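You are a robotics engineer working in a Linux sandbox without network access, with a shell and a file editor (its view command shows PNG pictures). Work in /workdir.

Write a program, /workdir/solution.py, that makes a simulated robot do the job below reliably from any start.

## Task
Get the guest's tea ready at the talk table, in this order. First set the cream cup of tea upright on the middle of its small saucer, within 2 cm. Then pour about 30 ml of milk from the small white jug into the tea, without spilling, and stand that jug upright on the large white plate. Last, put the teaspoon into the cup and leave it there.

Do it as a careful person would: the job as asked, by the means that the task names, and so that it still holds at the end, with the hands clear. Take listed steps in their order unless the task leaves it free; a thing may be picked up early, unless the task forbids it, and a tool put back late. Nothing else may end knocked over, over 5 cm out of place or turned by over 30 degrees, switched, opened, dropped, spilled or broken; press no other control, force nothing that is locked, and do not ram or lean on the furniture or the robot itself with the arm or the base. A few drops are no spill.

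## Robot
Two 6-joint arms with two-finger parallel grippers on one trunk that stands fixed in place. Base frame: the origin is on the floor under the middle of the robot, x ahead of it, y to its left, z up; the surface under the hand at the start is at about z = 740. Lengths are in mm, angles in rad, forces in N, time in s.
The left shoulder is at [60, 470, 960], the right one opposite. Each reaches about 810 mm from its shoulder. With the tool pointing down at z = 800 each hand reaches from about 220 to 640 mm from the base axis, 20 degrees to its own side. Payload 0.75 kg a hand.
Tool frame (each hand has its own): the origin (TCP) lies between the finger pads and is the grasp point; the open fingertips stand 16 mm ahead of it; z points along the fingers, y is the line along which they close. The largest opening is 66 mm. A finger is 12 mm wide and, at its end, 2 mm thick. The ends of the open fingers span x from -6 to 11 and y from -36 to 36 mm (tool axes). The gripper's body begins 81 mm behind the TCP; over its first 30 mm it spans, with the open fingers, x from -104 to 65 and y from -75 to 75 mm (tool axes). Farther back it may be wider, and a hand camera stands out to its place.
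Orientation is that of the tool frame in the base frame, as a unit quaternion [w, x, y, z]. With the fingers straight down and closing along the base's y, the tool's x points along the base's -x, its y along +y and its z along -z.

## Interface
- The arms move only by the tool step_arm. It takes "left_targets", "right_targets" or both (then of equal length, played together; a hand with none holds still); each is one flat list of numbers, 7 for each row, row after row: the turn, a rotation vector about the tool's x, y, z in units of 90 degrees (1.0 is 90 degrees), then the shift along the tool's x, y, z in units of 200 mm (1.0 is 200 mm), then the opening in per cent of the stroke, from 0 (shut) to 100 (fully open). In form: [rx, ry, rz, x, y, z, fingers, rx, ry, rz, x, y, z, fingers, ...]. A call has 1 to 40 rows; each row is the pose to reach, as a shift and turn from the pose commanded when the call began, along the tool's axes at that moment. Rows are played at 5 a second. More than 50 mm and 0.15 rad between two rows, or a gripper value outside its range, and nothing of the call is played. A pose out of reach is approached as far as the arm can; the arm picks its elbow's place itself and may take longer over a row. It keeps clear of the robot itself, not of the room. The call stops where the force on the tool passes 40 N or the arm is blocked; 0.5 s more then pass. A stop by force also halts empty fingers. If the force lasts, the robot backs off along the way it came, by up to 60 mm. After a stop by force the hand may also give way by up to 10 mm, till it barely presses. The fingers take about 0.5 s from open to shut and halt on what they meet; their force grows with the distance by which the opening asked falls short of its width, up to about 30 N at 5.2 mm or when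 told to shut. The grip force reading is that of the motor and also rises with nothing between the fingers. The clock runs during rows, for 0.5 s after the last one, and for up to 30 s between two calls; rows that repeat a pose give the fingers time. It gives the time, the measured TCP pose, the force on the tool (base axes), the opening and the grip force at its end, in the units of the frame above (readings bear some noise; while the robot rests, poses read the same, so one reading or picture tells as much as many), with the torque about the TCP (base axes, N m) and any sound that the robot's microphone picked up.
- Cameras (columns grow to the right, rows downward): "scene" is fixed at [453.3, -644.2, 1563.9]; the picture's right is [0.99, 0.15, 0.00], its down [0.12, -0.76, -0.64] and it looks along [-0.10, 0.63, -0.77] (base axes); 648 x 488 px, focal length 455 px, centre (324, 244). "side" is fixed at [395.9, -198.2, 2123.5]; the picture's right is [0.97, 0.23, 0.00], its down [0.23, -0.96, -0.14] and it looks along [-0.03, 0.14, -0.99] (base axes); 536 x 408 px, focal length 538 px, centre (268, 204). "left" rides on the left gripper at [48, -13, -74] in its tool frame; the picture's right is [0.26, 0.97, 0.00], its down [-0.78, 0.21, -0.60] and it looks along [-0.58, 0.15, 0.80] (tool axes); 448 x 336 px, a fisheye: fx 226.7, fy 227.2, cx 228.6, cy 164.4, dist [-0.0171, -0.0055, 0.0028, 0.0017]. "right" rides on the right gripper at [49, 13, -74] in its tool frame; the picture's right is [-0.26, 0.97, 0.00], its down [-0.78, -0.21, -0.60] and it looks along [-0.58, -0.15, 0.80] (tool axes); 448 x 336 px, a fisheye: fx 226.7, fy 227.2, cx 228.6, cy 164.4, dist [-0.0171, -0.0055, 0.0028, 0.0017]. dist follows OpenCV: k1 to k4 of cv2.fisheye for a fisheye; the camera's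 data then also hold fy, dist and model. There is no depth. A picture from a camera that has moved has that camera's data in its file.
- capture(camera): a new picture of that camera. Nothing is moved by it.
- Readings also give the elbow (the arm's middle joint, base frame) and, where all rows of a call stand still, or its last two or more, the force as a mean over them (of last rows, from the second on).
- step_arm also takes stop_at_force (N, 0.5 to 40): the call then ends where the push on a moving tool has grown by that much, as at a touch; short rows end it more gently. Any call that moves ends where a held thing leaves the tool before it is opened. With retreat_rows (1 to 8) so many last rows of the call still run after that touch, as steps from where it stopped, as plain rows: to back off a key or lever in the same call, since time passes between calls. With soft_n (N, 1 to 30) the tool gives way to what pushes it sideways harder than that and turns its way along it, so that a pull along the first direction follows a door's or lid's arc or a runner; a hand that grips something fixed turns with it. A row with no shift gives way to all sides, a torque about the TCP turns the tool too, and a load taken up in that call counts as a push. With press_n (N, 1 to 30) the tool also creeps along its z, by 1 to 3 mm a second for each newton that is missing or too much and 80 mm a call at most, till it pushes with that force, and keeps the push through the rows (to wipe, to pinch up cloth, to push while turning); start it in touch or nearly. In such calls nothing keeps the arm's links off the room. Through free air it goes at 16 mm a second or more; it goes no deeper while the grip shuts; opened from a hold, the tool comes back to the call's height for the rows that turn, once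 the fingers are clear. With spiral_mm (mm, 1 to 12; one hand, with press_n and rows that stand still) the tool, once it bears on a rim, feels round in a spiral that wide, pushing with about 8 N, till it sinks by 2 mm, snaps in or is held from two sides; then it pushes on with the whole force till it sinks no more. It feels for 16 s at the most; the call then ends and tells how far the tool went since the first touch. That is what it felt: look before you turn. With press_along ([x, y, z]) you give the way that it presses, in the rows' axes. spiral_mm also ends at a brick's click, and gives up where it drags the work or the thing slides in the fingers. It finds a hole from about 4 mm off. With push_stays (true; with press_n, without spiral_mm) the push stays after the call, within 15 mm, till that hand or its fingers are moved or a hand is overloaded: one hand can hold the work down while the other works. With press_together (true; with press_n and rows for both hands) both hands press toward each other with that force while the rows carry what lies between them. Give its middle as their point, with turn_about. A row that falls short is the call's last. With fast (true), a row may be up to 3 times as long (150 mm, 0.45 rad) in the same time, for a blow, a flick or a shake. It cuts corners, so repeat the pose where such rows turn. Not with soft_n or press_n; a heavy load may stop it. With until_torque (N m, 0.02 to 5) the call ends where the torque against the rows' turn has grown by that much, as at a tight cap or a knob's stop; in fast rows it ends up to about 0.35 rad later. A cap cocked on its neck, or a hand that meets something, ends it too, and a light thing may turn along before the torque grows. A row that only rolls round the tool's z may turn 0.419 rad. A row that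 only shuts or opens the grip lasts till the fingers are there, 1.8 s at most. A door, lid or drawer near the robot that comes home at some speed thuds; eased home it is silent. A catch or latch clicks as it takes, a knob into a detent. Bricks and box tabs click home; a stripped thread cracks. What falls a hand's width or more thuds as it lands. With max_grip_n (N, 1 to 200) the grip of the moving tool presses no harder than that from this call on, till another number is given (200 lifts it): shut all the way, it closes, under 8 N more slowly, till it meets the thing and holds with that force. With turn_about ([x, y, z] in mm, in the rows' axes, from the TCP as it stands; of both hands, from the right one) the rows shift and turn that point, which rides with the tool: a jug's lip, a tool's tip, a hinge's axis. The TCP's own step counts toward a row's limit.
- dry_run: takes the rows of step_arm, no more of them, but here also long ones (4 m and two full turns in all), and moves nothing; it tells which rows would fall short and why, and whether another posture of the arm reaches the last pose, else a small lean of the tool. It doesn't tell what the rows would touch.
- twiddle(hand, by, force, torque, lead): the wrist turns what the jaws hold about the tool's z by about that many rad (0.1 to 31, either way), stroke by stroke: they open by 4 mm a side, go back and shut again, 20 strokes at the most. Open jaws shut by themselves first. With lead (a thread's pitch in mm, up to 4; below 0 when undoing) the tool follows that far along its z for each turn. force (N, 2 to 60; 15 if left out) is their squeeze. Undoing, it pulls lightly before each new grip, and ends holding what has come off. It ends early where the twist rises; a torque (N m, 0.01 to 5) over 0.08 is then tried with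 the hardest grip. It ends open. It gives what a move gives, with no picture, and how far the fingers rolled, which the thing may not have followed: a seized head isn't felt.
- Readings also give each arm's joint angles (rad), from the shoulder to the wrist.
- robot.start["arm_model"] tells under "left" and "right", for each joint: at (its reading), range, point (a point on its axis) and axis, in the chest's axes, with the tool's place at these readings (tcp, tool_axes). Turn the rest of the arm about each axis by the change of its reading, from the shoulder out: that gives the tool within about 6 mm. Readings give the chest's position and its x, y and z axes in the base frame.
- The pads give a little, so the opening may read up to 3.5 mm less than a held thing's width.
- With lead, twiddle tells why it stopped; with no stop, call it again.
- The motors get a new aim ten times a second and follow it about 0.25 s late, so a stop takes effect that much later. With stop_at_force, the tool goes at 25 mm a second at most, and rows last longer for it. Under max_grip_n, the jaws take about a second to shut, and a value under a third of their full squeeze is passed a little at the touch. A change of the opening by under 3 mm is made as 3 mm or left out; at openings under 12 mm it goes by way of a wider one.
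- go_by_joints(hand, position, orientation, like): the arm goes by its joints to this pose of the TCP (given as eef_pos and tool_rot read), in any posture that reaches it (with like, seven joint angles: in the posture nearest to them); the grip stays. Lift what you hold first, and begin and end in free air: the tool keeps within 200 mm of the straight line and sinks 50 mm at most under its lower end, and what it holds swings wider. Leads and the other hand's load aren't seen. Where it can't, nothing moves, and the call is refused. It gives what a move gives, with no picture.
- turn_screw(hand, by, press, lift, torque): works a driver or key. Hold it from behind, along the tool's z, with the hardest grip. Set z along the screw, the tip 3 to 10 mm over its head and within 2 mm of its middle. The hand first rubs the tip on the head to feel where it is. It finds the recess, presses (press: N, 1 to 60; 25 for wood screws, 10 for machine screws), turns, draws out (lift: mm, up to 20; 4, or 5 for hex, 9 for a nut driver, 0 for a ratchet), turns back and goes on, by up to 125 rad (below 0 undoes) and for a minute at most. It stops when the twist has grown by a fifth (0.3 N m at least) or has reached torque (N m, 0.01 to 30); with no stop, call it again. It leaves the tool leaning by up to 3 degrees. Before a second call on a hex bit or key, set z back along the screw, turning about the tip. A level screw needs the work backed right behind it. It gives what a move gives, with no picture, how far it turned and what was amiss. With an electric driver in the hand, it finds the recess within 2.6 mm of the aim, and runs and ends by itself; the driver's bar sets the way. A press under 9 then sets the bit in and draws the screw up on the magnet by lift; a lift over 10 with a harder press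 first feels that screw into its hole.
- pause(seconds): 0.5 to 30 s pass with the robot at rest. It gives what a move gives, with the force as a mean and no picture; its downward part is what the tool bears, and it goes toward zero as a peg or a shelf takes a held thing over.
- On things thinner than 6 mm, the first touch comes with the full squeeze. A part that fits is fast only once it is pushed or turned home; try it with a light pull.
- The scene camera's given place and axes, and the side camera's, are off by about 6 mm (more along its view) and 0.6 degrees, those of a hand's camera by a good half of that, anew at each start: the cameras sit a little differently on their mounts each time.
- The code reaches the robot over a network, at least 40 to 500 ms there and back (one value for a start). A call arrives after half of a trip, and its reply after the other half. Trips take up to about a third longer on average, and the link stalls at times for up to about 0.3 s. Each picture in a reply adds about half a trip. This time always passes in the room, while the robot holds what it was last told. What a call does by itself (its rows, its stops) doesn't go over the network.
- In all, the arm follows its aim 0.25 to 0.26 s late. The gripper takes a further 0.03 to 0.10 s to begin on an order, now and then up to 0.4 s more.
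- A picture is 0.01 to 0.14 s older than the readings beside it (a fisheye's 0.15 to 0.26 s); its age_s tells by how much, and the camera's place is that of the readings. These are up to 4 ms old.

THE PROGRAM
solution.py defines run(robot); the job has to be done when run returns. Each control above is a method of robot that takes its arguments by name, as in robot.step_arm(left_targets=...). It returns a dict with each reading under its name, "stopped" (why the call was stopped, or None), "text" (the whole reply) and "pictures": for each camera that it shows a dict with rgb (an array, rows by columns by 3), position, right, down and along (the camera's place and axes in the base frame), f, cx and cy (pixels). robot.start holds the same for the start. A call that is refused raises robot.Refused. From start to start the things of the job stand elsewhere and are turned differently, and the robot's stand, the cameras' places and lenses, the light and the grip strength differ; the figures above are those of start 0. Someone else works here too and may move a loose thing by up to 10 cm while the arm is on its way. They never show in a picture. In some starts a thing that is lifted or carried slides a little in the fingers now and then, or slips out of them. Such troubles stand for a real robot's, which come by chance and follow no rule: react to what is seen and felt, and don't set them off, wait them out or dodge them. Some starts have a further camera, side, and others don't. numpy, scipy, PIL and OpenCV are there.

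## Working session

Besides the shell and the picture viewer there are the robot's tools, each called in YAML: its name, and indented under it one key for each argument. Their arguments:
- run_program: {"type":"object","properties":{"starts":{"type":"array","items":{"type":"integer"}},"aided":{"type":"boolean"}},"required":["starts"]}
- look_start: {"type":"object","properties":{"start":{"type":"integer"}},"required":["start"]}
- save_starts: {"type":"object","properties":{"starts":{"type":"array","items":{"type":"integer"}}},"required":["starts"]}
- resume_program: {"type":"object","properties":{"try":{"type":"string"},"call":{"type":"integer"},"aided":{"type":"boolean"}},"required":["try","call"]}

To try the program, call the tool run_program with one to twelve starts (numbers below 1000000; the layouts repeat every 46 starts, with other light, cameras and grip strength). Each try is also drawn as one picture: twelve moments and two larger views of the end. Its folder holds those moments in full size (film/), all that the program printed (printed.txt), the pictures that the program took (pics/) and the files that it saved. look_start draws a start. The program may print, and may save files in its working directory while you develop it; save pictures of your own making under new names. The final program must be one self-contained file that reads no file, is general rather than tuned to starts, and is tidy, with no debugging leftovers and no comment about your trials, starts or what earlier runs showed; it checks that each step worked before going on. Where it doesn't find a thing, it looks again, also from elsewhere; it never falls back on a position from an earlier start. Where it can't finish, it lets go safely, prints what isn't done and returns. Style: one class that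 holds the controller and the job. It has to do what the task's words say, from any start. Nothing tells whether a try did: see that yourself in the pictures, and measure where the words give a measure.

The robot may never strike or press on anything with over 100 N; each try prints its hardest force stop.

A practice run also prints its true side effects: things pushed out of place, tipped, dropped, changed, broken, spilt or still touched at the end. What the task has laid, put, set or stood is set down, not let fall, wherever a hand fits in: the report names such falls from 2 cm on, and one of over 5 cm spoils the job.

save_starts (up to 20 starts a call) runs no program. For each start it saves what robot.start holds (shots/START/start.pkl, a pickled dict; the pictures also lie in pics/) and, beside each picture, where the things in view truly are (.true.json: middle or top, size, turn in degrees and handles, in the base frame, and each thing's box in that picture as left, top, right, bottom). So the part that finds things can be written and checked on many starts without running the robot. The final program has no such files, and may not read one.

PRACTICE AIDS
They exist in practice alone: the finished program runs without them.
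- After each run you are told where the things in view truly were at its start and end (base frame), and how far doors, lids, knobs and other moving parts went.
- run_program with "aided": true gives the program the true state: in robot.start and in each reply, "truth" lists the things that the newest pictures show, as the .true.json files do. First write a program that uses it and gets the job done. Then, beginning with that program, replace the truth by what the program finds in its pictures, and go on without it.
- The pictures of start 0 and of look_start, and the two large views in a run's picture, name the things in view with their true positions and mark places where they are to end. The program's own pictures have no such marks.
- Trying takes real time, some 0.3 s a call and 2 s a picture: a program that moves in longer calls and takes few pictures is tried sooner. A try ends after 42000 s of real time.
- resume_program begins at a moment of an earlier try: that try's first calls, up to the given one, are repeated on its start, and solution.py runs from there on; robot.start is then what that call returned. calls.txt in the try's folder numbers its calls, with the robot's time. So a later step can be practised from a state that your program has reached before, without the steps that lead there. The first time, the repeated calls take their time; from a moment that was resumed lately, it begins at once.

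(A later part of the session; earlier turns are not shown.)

```bash
cd /workdir && ls -la src dev && wc -l src/*.py
```

```text
dev:
total 318124
drwxr-xr-x  2 agent agent      4096 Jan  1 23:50 .
drwxr-xr-x 10 agent agent      4096 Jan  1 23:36 ..
-rw-r--r--  1 agent agent 150459766 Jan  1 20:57 bundle.pkl
-rw-r--r--  1 agent agent      7498 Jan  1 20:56 bundle.py
-rw-r--r--  1 agent agent 150519878 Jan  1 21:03 bundle2.pkl
-rw-r--r--  1 agent agent      4263 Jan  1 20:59 bundle2.py
-rw-r--r--  1 agent agent      5629 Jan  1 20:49 core.py
-rw-r--r--  1 agent agent       752 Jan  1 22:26 crop.py
-rw-r--r--  1 agent agent      2858 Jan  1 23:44 dry.py
-rw-r--r--  1 agent agent      1279 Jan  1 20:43 e1.py
-rw-r--r--  1 agent agent      1926 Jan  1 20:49 e2.py
-rw-r--r--  1 agent agent       659 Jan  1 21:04 e3.py
-rw-r--r--  1 agent agent      2951 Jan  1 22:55 harness.py
-rw-r--r--  1 agent agent      1057 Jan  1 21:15 lib.py
-rw-r--r--  1 agent agent   4045552 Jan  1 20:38 m1.png
-rw-r--r--  1 agent agent   4064632 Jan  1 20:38 m2.png
-rw-r--r--  1 agent agent   3828922 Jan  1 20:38 m3.png
-rw-r--r--  1 agent agent   1902565 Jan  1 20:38 m4.png
-rwxr-xr-x  1 agent agent       121 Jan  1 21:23 mk.sh
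-rw-r--r--  1 agent agent       411 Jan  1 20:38 mont.py
-rw-r--r--  1 agent agent      1055 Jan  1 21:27 moves.py
-rw-r--r--  1 agent agent      2588 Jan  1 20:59 shapes_dev.py
-rw-r--r--  1 agent agent       522 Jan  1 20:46 sheet.py
-rw-r--r--  1 agent agent       994 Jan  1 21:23 show.py
-rw-r--r--  1 agent agent       717 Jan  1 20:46 showlog.py
-rw-r--r--  1 agent agent      1156 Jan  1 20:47 t1.py
-rw-r--r--  1 agent agent       869 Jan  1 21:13 t10.py
-rw-r--r--  1 agent agent      1487 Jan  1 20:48 t2.py
-rw-r--r--  1 agent agent       875 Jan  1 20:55 t3.py
-rw-r--r--  1 agent agent       363 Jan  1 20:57 t4.py
-rw-r--r--  1 agent agent      2204 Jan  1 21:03 t5.py
-rw-r--r--  1 agent agent       965 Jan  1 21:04 t6.py
-rw-r--r--  1 agent agent      1623 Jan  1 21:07 t7.py
-rw-r--r--  1 agent agent      3490 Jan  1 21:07 t8.py
-rw-r--r--  1 agent agent       798 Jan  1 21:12 t9.py
-rw-r--r--  1 agent agent       766 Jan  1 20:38 tab.py
-rw-r--r--  1 agent agent       962 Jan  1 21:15 u1.py
-rw-r--r--  1 agent agent       927 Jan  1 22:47 u10.py
-rw-r--r--  1 agent agent       644 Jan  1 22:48 u11.py
-rw-r--r--  1 agent agent       672 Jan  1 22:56 u12.py
-rw-r--r--  1 agent agent       721 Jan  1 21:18 u2.py
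-rw-r--r--  1 agent agent       774 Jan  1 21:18 u2b.py
-rw-r--r--  1 agent agent       887 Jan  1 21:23 u3.py
-rw-r--r--  1 agent agent      3039 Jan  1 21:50 u4.py
-rw-r--r--  1 agent agent      1070 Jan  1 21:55 u5.py
-rw-r--r--  1 agent agent      1368 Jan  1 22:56 u6.py
-rw-r--r--  1 agent agent       986 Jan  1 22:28 u7.py
-rw-r--r--  1 agent agent      1390 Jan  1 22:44 u8.py
-rw-r--r--  1 agent agent      1324 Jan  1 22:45 u9.py
-rw-r--r--  1 agent agent   2479067 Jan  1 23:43 v.png
-rw-r--r--  1 agent agent    511386 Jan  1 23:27 v1.png
-rw-r--r--  1 agent agent   7690520 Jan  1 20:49 views0.pkl
-rw-r--r--  1 agent agent      5022 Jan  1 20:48 vis.py
-rw-r--r--  1 agent agent      1947 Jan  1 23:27 w1.py
-rw-r--r--  1 agent agent      1202 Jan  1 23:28 w2.py
-rw-r--r--  1 agent agent      1995 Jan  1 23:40 w3.py
-rw-r--r--  1 agent agent       970 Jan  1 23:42 w4.py
-rw-r--r--  1 agent agent      1289 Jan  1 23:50 w5.py
-rw-r--r--  1 agent agent      1447 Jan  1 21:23 x1.py
-rw-r--r--  1 agent agent      2775 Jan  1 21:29 x2.py
-rw-r--r--  1 agent agent      1719 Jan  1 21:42 x3.py
-rw-r--r--  1 agent agent      2768 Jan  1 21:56 x4.py
-rw-r--r--  1 agent agent      2263 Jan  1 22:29 x5.py

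src:
total 108
drwxr-xr-x  2 agent agent  4096 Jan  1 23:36 .
drwxr-xr-x 10 agent agent  4096 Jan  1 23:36 ..
-rw-r--r--  1 agent agent  2963 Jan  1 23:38 a_geom.py
-rw-r--r--  1 agent agent  8458 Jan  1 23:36 b_vision.py
-rw-r--r--  1 agent agent  4562 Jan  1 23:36 c_shapes.py
-rw-r--r--  1 agent agent  7151 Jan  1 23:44 d_arm.py
-rw-r--r--  1 agent agent  4224 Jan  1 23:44 d_grips.py
-rw-r--r--  1 agent agent 16611 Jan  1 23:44 e_estimate.py
-rw-r--r--  1 agent agent  4724 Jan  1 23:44 e_find.py
-rw-r--r--  1 agent agent  9014 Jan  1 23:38 f_motion.py
-rw-r--r--  1 agent agent  7011 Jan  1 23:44 g_plan.py
-rw-r--r--  1 agent agent 11147 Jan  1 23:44 h_job.py
  121 src/a_geom.py
  180 src/b_vision.py
  102 src/c_shapes.py
  159 src/d_arm.py
   90 src/d_grips.py
  322 src/e_estimate.py
   93 src/e_find.py
  164 src/f_motion.py
  122 src/g_plan.py
  240 src/h_job.py
 1593 total
```

```bash
cd /workdir && cat src/a_geom.py src/b_vision.py
```

```text
"""Tea service: cup on its saucer, 30 ml of milk, jug on the plate, spoon in the cup.

Outlines of the things are matched to the edges in each picture. One filter estimates from
these matches where the things are and how far the cameras and the arms are off their readings.
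Lengths are in mm and angles in rad. A pose is a 4 x 4 matrix; most helpers also take stacks.
"""
from contextlib import contextmanager, suppress
from itertools import islice
from types import SimpleNamespace as Record

import cv2
import numpy as np
from scipy.interpolate import CubicSpline, PchipInterpolator
from scipy.spatial import cKDTree
from scipy.spatial.transform import Rotation

DEG = np.pi / 180
UP = np.array([0.0, 0.0, 1.0])
TABLE = 740.0


# ---------------------------------------------------------------- poses

def norm(v):
    return np.linalg.norm(v, axis=-1)


def unit(v):
    return v / (norm(v)[..., None] + 1e-12)


def rot(v):
    return cv2.Rodrigues(np.asarray(v, float))[0]


def rot_about(axis, angle):
    i, j = (axis + 1) % 3, (axis + 2) % 3
    R = np.zeros(np.shape(angle) + (3, 3))
    R[..., axis, axis] = 1
    R[..., i, i] = R[..., j, j] = np.cos(angle)
    R[..., j, i], R[..., i, j] = np.sin(angle), -np.sin(angle)
    return R


def rot_x(angle):
    return rot_about(0, angle)


def rot_y(angle):
    return rot_about(1, angle)


def rot_z(angle):
    return rot_about(2, angle)


def rot_vector(R):
    return Rotation.from_matrix(R).as_rotvec()


def transposed(R):
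    return np.swapaxes(R, -1, -2)


def pose(R=np.eye(3), p=(0, 0, 0)):
    T = np.zeros(np.broadcast_shapes(R.shape[:-2], np.shape(p)[:-1]) + (4, 4))
    T[..., :3, :3], T[..., :3, 3], T[..., 3, 3] = R, p, 1
    return T


def inverse(T):
    R = transposed(T[..., :3, :3])
    return pose(R, -(R @ T[..., :3, 3:])[..., 0])


def apply(T, points):
    points = np.asarray(points, float)
    shift = T[..., :3, 3] if points.ndim == 1 else T[..., None, :3, 3]
    return points @ transposed(T[..., :3, :3]) + shift


def shifted(T, by):
    return pose(T[..., :3, :3], T[..., :3, 3] + by)


def nudged(T, twist):
    """T turned about its own origin and shifted, both in the axes it is given in."""
    return pose(rot(twist[:3]) @ T[:3, :3], T[:3, 3] + twist[3:])


def twist_between(A, B):
    return np.r_[rot_vector(B[:3, :3] @ A[:3, :3].T), B[:3, 3] - A[:3, 3]]


def heading(v):
    return np.arctan2(v[..., 1], v[..., 0])


def level(a):
    return np.stack([np.cos(a), np.sin(a), 0 * a], -1)


def wrap(a):
    return (a + np.pi) % (2 * np.pi) - np.pi


def tilt_of(T):
    return np.arccos(np.clip(T[..., 2, 2], -1, 1))


def pointing(azimuth, pitch):
    """Tool axes with level jaws, the fingers heading to azimuth and pitch below level."""
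    return rot_z(azimuth) @ rot_y(pitch + np.pi / 2)


def grid(*axes):
    return [axis.ravel() for axis in np.meshgrid(*axes, indexing="ij")]


def eased(count):
    return (1 - np.cos(np.linspace(0, np.pi, count + 1))) / 2

# ---------------------------------------------------------------- pictures

def stated_pose(picture):
    u, _, v = np.linalg.svd(np.c_[picture["right"], picture["down"], picture["along"]])
    return pose(u @ v, picture["position"])


def project(picture, camera, points):
    c = (points - camera[:3, 3]) @ camera[:3, :3]
    if "dist" in picture:
        r = np.hypot(c[..., 0], c[..., 1]) + 1e-9
        angle = np.minimum(np.arctan2(r, c[..., 2]), 1.5)
        scale = angle * np.polyval([*picture["dist"][::-1], 1], angle ** 2) / r
    else:
        scale = 1 / np.maximum(c[..., 2], 1.0)
    return np.stack([picture["cx"] + picture["f"] * scale * c[..., 0],
                     picture["cy"] + picture.get("fy", picture["f"]) * scale * c[..., 1]], -1)


def sample(image, uv):
    uv = uv.astype(np.float32)
    return cv2.remap(image, uv[..., 0], uv[..., 1], cv2.INTER_LINEAR,
                     borderMode=cv2.BORDER_REPLICATE)


def blur(image, sigma):
    return cv2.GaussianBlur(image, (0, 0), sigma)


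def gradient(image):
    return np.dstack([cv2.Sobel(image, cv2.CV_32F, 1, 0), cv2.Sobel(image, cv2.CV_32F, 0, 1)]) / 8


def make_view(name, picture):
    """A picture with its edge maps: 16 directions of falling brightness, 8 of any change."""
    rgb = picture["rgb"].astype(np.float32)
    grey = rgb.mean(2)
    tint = rgb[..., 2] - rgb[..., :2].mean(2)
    lit = (grey > 110) & (grey < 250)
    channels, floors = [], []
    for plane, sigma in ((grey, 0.7), (tint, 1.0)):
        fine = gradient(blur(plane, sigma))
        size = norm(fine)
        floor = max(2.2 * np.median(size[lit]), 1.5) if lit.any() else 2.0
        sharp = np.maximum(size - 0.8 * norm(gradient(blur(plane, 2.5))), 0)
        sharp *= (size / (cv2.dilate(size, np.ones((3, 3))) + 1e-3)) ** 2
        strength = sharp ** 2 / (sharp ** 2 + floor ** 2)
        falls = [-(fine @ level(k * np.pi / 8)[:2].astype(np.float32)) / (size + 1e-3)
                 for k in range(16)]
        channels.append(np.array([strength * np.maximum(f, 0) ** 6 for f in falls]))
        floors.append(floor)
    either = np.maximum(*channels)
    either = np.maximum(either[:8], either[8:])
    maps = np.concatenate([np.maximum(channels[0], 0.3 * np.concatenate([either] * 2)), either])
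    planes = np.dstack([blur(grey, 0.6) / floors[0], blur(tint, 0.9) / floors[1]])
    return Record(name=name, picture=picture, rgb=rgb, grey=grey, planes=planes, maps=maps,
                  spread={}, blind=np.zeros(grey.shape, bool), match={})


def edge_maps(view, reach):
    """The edge maps widened by reach pixels, less the clutter around."""
    if reach not in view.spread:
        disc = cv2.getStructuringElement(cv2.MORPH_ELLIPSE, (2 * reach + 1,) * 2)
        maps = [blur(cv2.dilate(m * ~view.blind, disc), 0.6 + 0.6 * reach) for m in view.maps]
        width = 4 * reach + 13
        maps = np.array([m - 0.8 * cv2.blur(m, (width, width)) for m in maps])
        maps[:, view.blind] = 0
        maps[:, [0, -1]] = maps[:, :, [0, -1]] = 0
        view.spread[reach] = maps
    return view.spread[reach]


def edge_support(view, reach, uv, normal, polarity):
    """How well each point lies on an edge of its direction; uv may stack many guesses."""
    maps = edge_maps(view, reach)
    turn = np.round(np.arctan2(normal[..., 1], normal[..., 0]) * 8 / np.pi).astype(int)
    channel = np.where(polarity == 0, 16 + turn % 8, (turn + 8 * (polarity > 0)) % 16)
    u = np.clip(uv[..., 0] + 0.5, 0, maps.shape[2] - 1).astype(int)
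    v = np.clip(uv[..., 1] + 0.5, 0, maps.shape[1] - 1).astype(int)
    return maps[channel, v, u]


def in_sight(view, uv):
    rows, columns = view.blind.shape
    u = np.clip(uv[..., 0] + 0.5, 0, columns - 1).astype(int)
    v = np.clip(uv[..., 1] + 0.5, 0, rows - 1).astype(int)
    return (u > 2) & (u < columns - 3) & (v > 2) & (v < rows - 3) & ~view.blind[v, u]


def nearest_edges(view, uv, normal, polarity, reach):
    """Offset along each normal to the most likely edge, and how clear that edge is."""
    steps = np.arange(-reach - 1.5, reach + 1.51, 0.5)
    line = uv[:, None] + steps[:, None] * normal[:, None]
    along = (normal[:, ::-1] * [1, -1])[:, None]
    profile = sum(sample(view.planes, line + k * along) for k in (-1.5, 0, 1.5)) / 3
    slope = profile[:, 2:] - profile[:, :-2]
    size = np.hypot(slope[..., 0], 0.7 * slope[..., 1])
    before, here, after = size[:, :-2], size[:, 1:-1], size[:, 2:]
    offset = steps[2:-2] - 0.25 * (after - before) / np.minimum(after + before - 2 * here, -1e-6)
    clear = here ** 2 / (here ** 2 + 1.2) * ((here >= after) & (here > before))
    clear *= np.where(slope[:, 1:-1, 0] * polarity[:, None] < 0, 0.25, 1.0)
    best = np.argmax(clear * np.minimum(here, 8) ** 0.3 * np.exp(-1.4 * (offset / reach) ** 2), 1)
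    rows = np.arange(len(uv))
    return np.clip(offset[rows, best], -reach, reach), clear[rows, best]


# ---------------------------------------------------------------- outlines
# An outline is a table of short tube pieces: centre, tangent, radius, slope of the radius,
# the side that is seen, and whether the picture turns darker (-1) or lighter (1) beyond it.

def band(centres, radius=0.0, sides=(1, -1), polarity=(0, 0), slope=0.0):
    centres = np.asarray(centres, float)
    tangents = unit(np.gradient(centres, axis=0))
    ones = np.ones(len(centres))
    return np.vstack([np.c_[centres, tangents, radius * ones, slope * ones, side * ones, dark * ones]
                      for side, dark in zip(sides, polarity)])


def circle(radius, z, count=200):
    a = np.linspace(0, 2 * np.pi, count, endpoint=False)
    return np.c_[radius * np.cos(a), radius * np.sin(a), z + 0 * a]


def turned_wall(heights, radii, low, high):
    profile = PchipInterpolator(heights, radii)
    z = np.linspace(low, high, 240)
    return band(np.c_[0 * z, 0 * z, z], profile(z), slope=profile(z, 1))


def loop(xs, zs, count=90):
    xz = CubicSpline(range(len(xs)), np.c_[xs, zs])(np.linspace(0, len(xs) - 1, count))
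    return np.insert(xz, 1, 0, axis=1)


def silhouette(pieces, eye):
    """Where the sight lines from eye graze the pieces: points, normals, and which exist."""
    centre, tangent = pieces[:, :3], pieces[:, 3:6]
    radius, slope, side = pieces[:, 6:7], pieces[:, 7:8], pieces[:, 8:9]
    height = ((eye - centre) * tangent).sum(1, keepdims=True)
    across = eye - centre - height * tangent
    cosine = (radius + slope * height) / (norm(across)[:, None] + 1e-9)
    exists = np.abs(cosine[:, 0]) < 0.995
    cosine = np.clip(cosine, -1, 1)
    out = cosine * unit(across) + side * np.sqrt(1 - cosine ** 2) * np.cross(tangent, unit(across))
    return centre + radius * out, unit(out - slope * tangent), exists


def behind(shape, points, eye, slack):
    """Which points the shape's round body hides from eye, all in the shape's frame."""
    ray, half = unit(eye - points), shape.heights[-1] / 2
    size = np.hypot(half, max(shape.radii))
    first = np.clip(((half * UP - points) * ray).sum(1) - size, 2, norm(eye - points))
    p = points[:, None] + (first[:, None] + np.arange(0, 2 * size, 4))[..., None] * ray[:, None]
    wall = np.interp(p[..., 2], shape.heights, shape.radii, left=-99, right=-99)
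    return (np.hypot(p[..., 0], p[..., 1]) < wall + slack).any(1)


def outline(shape, place, picture, camera, spacing=3.0):
    """The shape's visible outline at place, thinned to about spacing pixels."""
    eye = apply(inverse(place), camera[:3, 3])
    points, normals, exists = silhouette(shape.pieces, eye)
    uv = project(picture, camera, apply(place, points))
    run = np.cumsum(np.minimum(norm(np.diff(uv, axis=0)), spacing)) // spacing
    index = 1 + np.flatnonzero((np.diff(run, prepend=0) > 0) & exists[1:])
    if shape.shows:
        index = index[shape.shows(shape, points[index], normals[index], shape.pieces[index], eye)]
    world = apply(place, points[index])
    normal = unit(project(picture, camera, world + 0.2 * normals[index] @ place[:3, :3].T) - uv[index])
    return Record(points=world, uv=uv[index], normal=normal, polarity=shape.pieces[index, 9])


def part_of(line, keep):
    return Record(**{key: value[keep] for key, value in vars(line).items()})


def pixel_slopes(picture, camera, line):
    """How each outline point's pixel moves with the point: n x 2 x 3."""
    return np.stack([project(picture, camera, line.points + 0.01 * axis) - line.uv
                     for axis in np.eye(3)], -1) / 0.01
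```

```bash
cd /workdir && cat src/c_shapes.py src/d_arm.py src/d_grips.py
```

```text
# ---------------------------------------------------------------- the things
# Each stands on z = 0 about its z axis. Handles point along x; the spoon's bowl does too.

def thing(heights, radii, pieces, shows=None, knobs=(), turns=False):
    return Record(heights=heights, radii=radii, pieces=np.vstack(pieces), shows=shows,
                  knobs=np.reshape(knobs, (-1, 4)), turns=turns)


def knobs_along(centres, radius):
    return np.c_[centres, np.full(len(centres), radius)]


def through_mouth(points, eye, slack):
    """Which points inside the cup the eye sees over its rim."""
    at_rim = points + (CUP_RIM[1] - points[:, 2:]) / (eye[2] - points[:, 2:]) * (eye - points)
    return (norm(at_rim[:, :2]) < CUP_RIM[0] - slack) & (eye[2] > CUP_RIM[1])


def cup_shape(tea_level=None):
    def shows(shape, points, normals, pieces, eye):
        foot_top = (pieces[:, 2] < 15) & (pieces[:, 9] < 0) & (normals[:, 2] > -0.1)
        return np.where(pieces[:, 9] > 0, through_mouth(points, eye, 3),
                        ~behind(shape, points, eye, -1) & ~foot_top)

    heights, radii = [0, 5, 13, 22, 36, 54, 71], [29, 33, 41.0, 42.3, 42.1, 42.7, 44.3]
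    handle = loop([40.1, 52.7, 64, 67.3, 58.1, 40.2], [16.4, 23.6, 34.6, 53.2, 64.4, 61])[9:-9]
    pieces = [turned_wall(heights[2:], radii[2:], 15, 69), band(handle, 4.0),
              band(circle(*CUP_RIM), 1.6, polarity=(0, -1)),
              band(circle(31.7, 13.4), 9.1, (1,), (-1,))]
    if tea_level:
        pieces.append(band(circle(TEA_RADIUS, tea_level), 0, (1,), (1,)))
    return thing(heights, radii, pieces, shows, knobs_along(handle[::8], 6), turns=True)


def jug_shape():
    def shows(shape, points, normals, pieces, eye):
        under_spout = (pieces[:, 6] > 15) & (points[:, 2] > 76) & (points[:, 0] < -18)
        return ~behind(shape, points, eye, -1) & ~under_spout

    heights = [0, 8, 20, 32, 44, 56, 68, 80, 90, 98]
    radii = [27.2, 30.5, 34.1, 37.0, 36.3, 33.6, 31.3, 29.0, 29.6, 30.5]
    around = np.linspace(-np.pi, np.pi, 200, endpoint=False)
    rim = circle(29.5 + 7.5 * np.exp(-np.abs(around / 0.35) ** 1.8), 99.8)
    handle = loop([33.2, 55.8, 70.3, 64.5, 48.5, 27.7], [33.4, 37.5, 62, 80.1, 87.5, 82.1])[6:-9]
    pieces = [turned_wall(heights, radii, 4, 95), band(rim, 1.2, polarity=(0, -1)),
              band(handle, 5.2)]
    knobs = np.vstack([knobs_along(handle[::6], 6), [-30, 0, 96, 8]])
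    return thing(heights, radii, pieces, shows, knobs, turns=True)


def dish_shape(radius, height, lip):
    return thing([0, height + 2], [0.6 * radius, radius + lip],
                 [band(circle(radius, height, 320), lip, (1,), (-1,))])


def glass_shape():
    heights, radii = [0, 150], [33, 37.5]
    return thing(heights, radii, [turned_wall(heights, radii, 5, 145),
                                  band(circle(36.3, 149), 1.0, polarity=(1, 1))])


def spoon_shape():
    a = np.linspace(-155, 155, 70) * DEG
    bowl = np.c_[47.1 + 21.3 * np.cos(a), 12.9 * np.sin(a) * (1 - 0.11 * np.cos(a)), 9.6 + 0 * a]
    x = np.linspace(-65, 17, 50)
    width, z = PchipInterpolator([-66, -50, -25, 0, 18], [
        [3.5, 2.2], [3.4, 1.6], [2.35, 6.3], [1.2, 11.0], [0.9, 13.5]])(x).T
    a = np.linspace(105, 255, 9) * DEG
    end = np.c_[4 * np.cos(a) - 64, 3.5 * np.sin(a), 2.2 + 0 * a]
    edges = bowl, np.c_[x, width, z][::-1], end, np.c_[x, -width, z]
    knobs = np.vstack([knobs_along(np.c_[x, 0 * x, z][::7], 5), [38, 0, 5, 12], [56, 0, 5, 12]])
    return thing([0, 1], [0, 0], [band(edge, 0.8, (1,), (1,)) for edge in edges],
                 knobs=knobs, turns=True)


def skin(shape):
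    """Points that cover the thing's outside."""
    rings = [circle(radius, z, 14) for z, radius in zip(shape.heights, shape.radii) if radius]
    corners = np.vstack([np.eye(3), -np.eye(3)])
    return np.vstack(rings + [knob[:3] + knob[3] * corners for knob in shape.knobs])


def gap_to(shape, place, points):
    """Distance of each point from the thing, taken as solid."""
    local = apply(inverse(place), points)
    z = local[..., 2]
    side = norm(local[..., :2]) - np.interp(z, shape.heights, shape.radii)
    end = np.maximum(z - shape.heights[-1], -z)
    gap = np.hypot(np.maximum(side, 0), np.maximum(end, 0)) + np.minimum(np.maximum(side, end), 0)
    near = gap < 90
    for *centre, radius in shape.knobs:
        gap[near] = np.minimum(gap[near], norm(local[near] - centre) - radius)
    return gap


CUP_RIM = 42.6, 72.4
TEA_RADIUS = 39.7
TEA_LEVEL = 44.0
LIP = np.array([-38.0, 0.0, 100.0])
SPOON_TIP = np.array([68.4, 0.0, 8.0])


# ---------------------------------------------------------------- the arms

HANDS = {"left": -1.0, "right": 1.0}
UPPER_ARM = np.array([60.0, 0.0, 300.0])
FOREARM, WRIST_TO_TCP = 300.0, 199.8
JOINTS_LOW = np.array([-1.5, -1.0, 0.5, -2.6, 0.25, -2.85])
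JOINTS_HIGH = np.array([2.2, 1.12, 2.7, 2.6, 2.08, 2.85])


def other_than(hand):
    return "left" if hand == "right" else "right"


def shoulder(hand):
    return np.array([60.0, -470.0 * HANDS[hand], 960.0])


def parked(hand):
    """Out of the other arm's way and of the fixed cameras' view of the table."""
    return pose(pointing(-20 * DEG * HANDS[hand], 90 * DEG), [255, -560 * HANDS[hand], 1030])


def arm_frames(hand, q):
    """The tool's pose, and each joint's axis and a point on it."""
    side = HANDS[hand]
    upper = rot_z(side * q[..., 0]) @ rot_y(q[..., 1])
    fore = upper @ rot_y(q[..., 2] - np.pi / 2) @ rot_x(side * q[..., 3])
    tool = fore @ rot_y(q[..., 4]) @ rot_x(side * q[..., 5]) @ rot_y(np.pi / 2)
    elbow = shoulder(hand) + upper @ UPPER_ARM
    wrist = elbow + FOREARM * fore[..., 0]
    base = shoulder(hand) + 0 * elbow
    axes = [side * UP + 0 * elbow, upper[..., 1], upper[..., 1],
            side * fore[..., 0], fore[..., 1], side * tool[..., 2]]
    return (pose(tool, wrist + WRIST_TO_TCP * tool[..., 2]), np.stack(axes, -2),
            np.stack([base, base, elbow, wrist, wrist, wrist], -2))


def tool_pose(hand, q):
    return arm_frames(hand, q)[0]


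def solve_arm(hand, T):
    """Joint angles for the tool's pose with the wrist bent down; NaN where out of reach."""
    side, upper = HANDS[hand], norm(UPPER_ARM)
    wrist = T[..., :3, 3] - WRIST_TO_TCP * T[..., :3, 2] - shoulder(hand)
    waist, far = heading(wrist), norm(wrist)
    rise = np.arcsin(wrist[..., 2] / far)
    far = np.where(far < upper + FOREARM, far, np.nan)
    lift = np.arccos((upper ** 2 + far ** 2 - FOREARM ** 2) / (2 * upper * far)) + rise
    dip = np.arccos((FOREARM ** 2 + far ** 2 - upper ** 2) / (2 * FOREARM * far)) - rise
    lean = np.arctan2(UPPER_ARM[2], UPPER_ARM[0]) - lift
    M = transposed(rot_z(waist) @ rot_y(dip)) @ T[..., :3, :3] @ rot_y(-np.pi / 2)
    return np.stack([side * waist, lean, dip - lean + np.pi / 2,
                     side * np.arctan2(M[..., 1, 0], -M[..., 2, 0]),
                     np.arccos(np.clip(M[..., 0, 0], -1, 1)),
                     side * np.arctan2(M[..., 0, 1], M[..., 0, 2])], -1)


def joint_margin(q):
    return np.nan_to_num(np.minimum(q - JOINTS_LOW, JOINTS_HIGH - q).min(-1), nan=-9)


def path_margin(q):
    """The least joint margin along each path; negative where the wrist would flip."""
    jump = np.nan_to_num(np.abs(np.diff(q, axis=-2))).max((-1, -2), initial=0)
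    return np.where(jump < 0.7, joint_margin(q).min(-1), -9)


def joint_lag(hand, q, way, load):
    """How far weight and friction leave each joint off its command, moving that way."""
    T, axes, points = arm_frames(hand, q)
    masses = [(1, 0.9, (points[1] + points[2]) / 2), (2, 0.9, (points[2] + points[3]) / 2),
              (5, 0.9, apply(T, [-12, 0, -120])), (5, load, T[:3, 3])]
    torque = 9.81e-3 * sum(mass * (np.cross(centre - points, -UP) * axes).sum(1)
                           * (np.arange(6) <= last) for last, mass, centre in masses)
    forward = [-0.17, 0.04 * torque[1], -0.2, -0.23, -0.15, -0.3]
    back = [0.18, 0.4 + 0.26 * torque[1], 0.7, 0.15, 0.3, 0.15]
    return np.where(way > 0, forward, back) * DEG


def slab(sections, spacing):
    """Points on a body given by rectangles: rows of z, x from, x to, y from, y to."""
    sections = np.array(sections, float)
    spans = np.ptp(sections[:, 0]), np.ptp(sections[:, 1:3]), np.ptp(sections[:, 3:])
    w, u, v = grid(*[np.linspace(0, 1, int(span / spacing) + 2) for span in spans])
    z = sections[0, 0] + w * spans[0]
    x0, x1, y0, y1 = [np.interp(z, sections[:, 0], column) for column in sections[:, 1:].T]
    on_face = (w % 1 == 0) | (u % 1 == 0) | (v % 1 == 0)
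    return np.c_[x0 + u * (x1 - x0), y0 + v * (y1 - y0), z][on_face]


def finger_parts(width, spacing):
    """Convex parts of both fingers, in the tool's frame."""
    sections = [[-81, -26, 18, 7, 26], [-56, -27, 19, 7, 26], [-47, -25, 27, 6.5, 26],
                [-36, -21, 20, 5, 23], [-8, -11, 13, 2.5, 13], [17, -2, 8, 0, 2.3]]
    parts = [slab(sections[i:j], spacing) + [0, width / 2, 0] for i, j in ((0, 4), (3, 6))]
    return parts + [part * [1, -1, 1] for part in parts]


def finger_shape(width):
    """The finger edges that a hand's own camera sees against the room."""
    outer = CubicSpline([0, 0.5, 1], [[8, 2.2, 16.9], [12.9, 13.1, -8], [17.5, 22.2, -30]])
    edges = [outer(np.linspace(1, 0.05, 38)), np.linspace([7.1, 0, 16.9], [-0.8, 0, 16.9], 10),
             np.linspace([-2.1, 0.1, 15.8], [-25.9, 6.7, -50], 59)]
    return thing([0, 1], [0, 0], [band((edge + [0, width / 2, 0]) * [1, side, 1], 0, (side,), (1,))
                                  for side in (1, -1) for edge in edges])


HAND_PARTS = [slab([[-111, -30, 30, -75, 75], [-81, -30, 30, -75, 75]], 25),
              slab([[-115, -104, 0, -40, 40], [-78, -104, 0, -40, 40]], 25),
              slab([[-125, 20, 68, -35, 35], [-68, 30, 68, -35, 35]], 25),
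              slab([[-225, -35, 35, -35, 35], [-111, -45, 45, -45, 45]], 35)]
LINK = slab([[0, -35, 35, -35, 35], [300, -35, 35, -35, 35]], 40)


def arm_parts(hand, q):
    """Convex parts of the arm behind the fingers, in the base frame."""
    T, axes, points = arm_frames(hand, q)
    parts = [apply(T, part) for part in HAND_PARTS]
    for joint in (1, 2):
        along = unit(points[..., joint + 1, :] - points[..., joint, :])
        R = np.stack([np.cross(axes[..., joint, :], along), axes[..., joint, :], along], -1)
        parts.append(apply(pose(R, points[..., joint, :]), LINK))
    return parts


def stride(hand, path):
    """Length of each step of a joint path, a rad of turn counting as 300 mm."""
    T = tool_pose(hand, path)
    turn = norm(rot_vector(transposed(T[:-1, :3, :3]) @ T[1:, :3, :3]))
    joint = np.abs(np.diff(path, axis=0)).max(1)
    return np.maximum(norm(np.diff(T[:, :3, 3], axis=0)), 300 * np.maximum(turn, joint))


def blend(A, B, count=12):
    """Poses along the straight way from A to B."""
    twist = twist_between(A, B)
    return np.array([nudged(A, share * twist) for share in np.linspace(0, 1, count)])


def rising(hand, q, by):
    """The joint path straight up, or up and toward the shoulder where the arm is too short."""
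    T = tool_pose(hand, q)
    inward = level(heading(shoulder(hand) - T[:3, 3]))
    for back in (0, 0.3, 0.8):
        path = solve_arm(hand, blend(T, shifted(T, by * (UP + back * inward)), 6))
        if joint_margin(path).min() >= min(0, joint_margin(q)) - 0.05:
            return path
    return q[None]


def gap_to_room(points):
    """Distance from the table, the robot's own platform and whatever stands at the ends."""
    x, y, z = np.moveaxis(points, -1, 0)
    platform = np.maximum(x - 182, z - 836)
    ends = np.maximum(np.maximum(450 - np.abs(y), 400 - x), z - 990)
    return np.minimum(z - TABLE, np.minimum(platform, ends))


# ---------------------------------------------------------------- grasps and goals
# Grasps are tool poses in a thing's frame; all are entered and left from straight above.
# A goal is a table of a carried thing's poses, options by steps, set at another thing's place.

PAD = np.array([3.0, 0.0, 17.0])
LIFT, HOVER = 30.0, 65.0
DRY_TILT = 35 * DEG
POUR_TILTS = np.arange(0, 71, 5) * DEG


def lifted(T, heights):
    return shifted(T, np.multiply.outer(heights, UP))


def pinches(turns, tips, sags, costs, **hold):
    """Grasps with the fingertips at tips, as made and as they are once the thing hangs."""
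    turns = np.concatenate([turns, turns @ rot_z(np.pi)])
    tips, sags = np.vstack([tips, tips]), np.vstack([sags, sags])
    hanging = Rotation.from_rotvec(sags).as_matrix() @ turns
    return Record(poses=pose(turns, tips - turns @ PAD), hanging=pose(hanging, tips - hanging @ PAD),
                  costs=np.tile(costs, 2), **hold)


def wall_pinches(radius, rim, sectors, leans, **hold):
    """One finger inside the vessel and one outside; the more they lean, the less deep."""
    around, lean = grid(np.r_[sectors, -sectors] * DEG, np.unique(np.r_[leans, -leans]) * DEG)
    depth, along = np.interp(np.abs(lean), [25 * DEG, 45 * DEG], [20, 14]), level(around + np.pi / 2)
    tips = (radius * level(around) + np.outer(rim - depth, UP)
            + along * (depth * np.tan(lean) / 2)[:, None])
    return pinches(pointing(around + np.pi / 2, np.pi / 2 - lean), tips, 4.5 * DEG * along,
                   0.5 * (np.abs(lean) - 15 * DEG) ** 2, widths=(2.0, 10.0), **hold)


def stem_pinches():
    """Across the spoon's handle, with the fingertips just clear of the table."""
    lean, roll = grid(np.arange(-40, 41, 10) * DEG, np.array([-10, 0, 10]) * DEG)
    tips = np.c_[-28 + 0 * lean, 0 * lean, 0.8 + 5 * np.abs(np.sin(lean)) + 5 * np.abs(roll)]
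    return pinches(rot_x(roll) @ pointing(0 * lean, np.pi / 2 - lean), tips, 0 * tips,
                   0.5 * lean ** 2 + 2 * np.abs(roll), widths=(1.5, 9.5), opening=24, mass=0.02)


def all_round(steps):
    return pose(rot_z(np.arange(24) * 15 * DEG))[:, None] @ steps


def goal_at(on, steps, touching=(), watched=False):
    return Record(on=on, steps=steps, touching=touching, watched=watched)


def standing_on(dish, hover, seat):
    return goal_at(dish, all_round(lifted(pose(), [hover, seat])), [dish])


def pouring():
    """The jug from upright beside the cup through POUR_TILTS, its lip coming in over the rim."""
    tilts, out, up = np.array([[0, 12, 24, 36, 48, 60, 72], [86, 62, 38, 20, 13, 12, 12],
                               [50, 52, 52, 46, 36, 24, 15]])
    lip = PchipInterpolator(tilts * DEG, np.c_[out, 0 * out, CUP_RIM[1] + up])(POUR_TILTS)
    steps = pose(rot_y(-POUR_TILTS), lip - rot_y(-POUR_TILTS) @ LIP)
    belly, share = apply(steps, [0, 0, 32]), np.clip(2 - POUR_TILTS / DRY_TILT * 2, 0, 1)
    swung = [shifted(steps, apply(pose(rot_z(swing * share)), belly[:, None])[:, 0] - belly)
             for swing in np.array([0, -45, 45, -90, 90]) * DEG]
    return goal_at("cup", np.concatenate([all_round(steps) for steps in swung]), watched=True)


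def dipping():
    """The spoon above the cup, and with its tip just off the bottom."""
    tips = np.array([[16, 0, CUP_RIM[1] + 18], [16, 0, 10]])
    steps = [all_round(pose(R, tips - R @ SPOON_TIP)) for R in rot_y(np.array([58, 66, 74]) * DEG)]
    return goal_at("cup", np.concatenate(steps), ["cup", "saucer"])


def reach_of(hand, steps, grasps):
    """Least joint margin along the steps, for each grasp and each option."""
    return path_margin(solve_arm(hand, steps @ grasps[:, None, None]))


def pour_tilt(jug):
    return np.arctan2(jug[2, 0], jug[2, 2])


GRASPS = dict(cup=wall_pinches(41.5, CUP_RIM[1], np.arange(40, 180, 10), np.r_[10:41:10, 45],
                               opening=30, mass=0.35),
              jug=wall_pinches(28.5, LIP[2], np.arange(40, 111, 10), np.arange(0, 41, 10),
                               opening=22, mass=0.37),
              spoon=stem_pinches())
SEATS = dict(cup=standing_on("saucer", 31, 5.0), jug=standing_on("plate", 35, 5.5))
POURING, DIPPING, ON_TABLE = pouring(), dipping(), standing_on(None, LIFT, 0)
```

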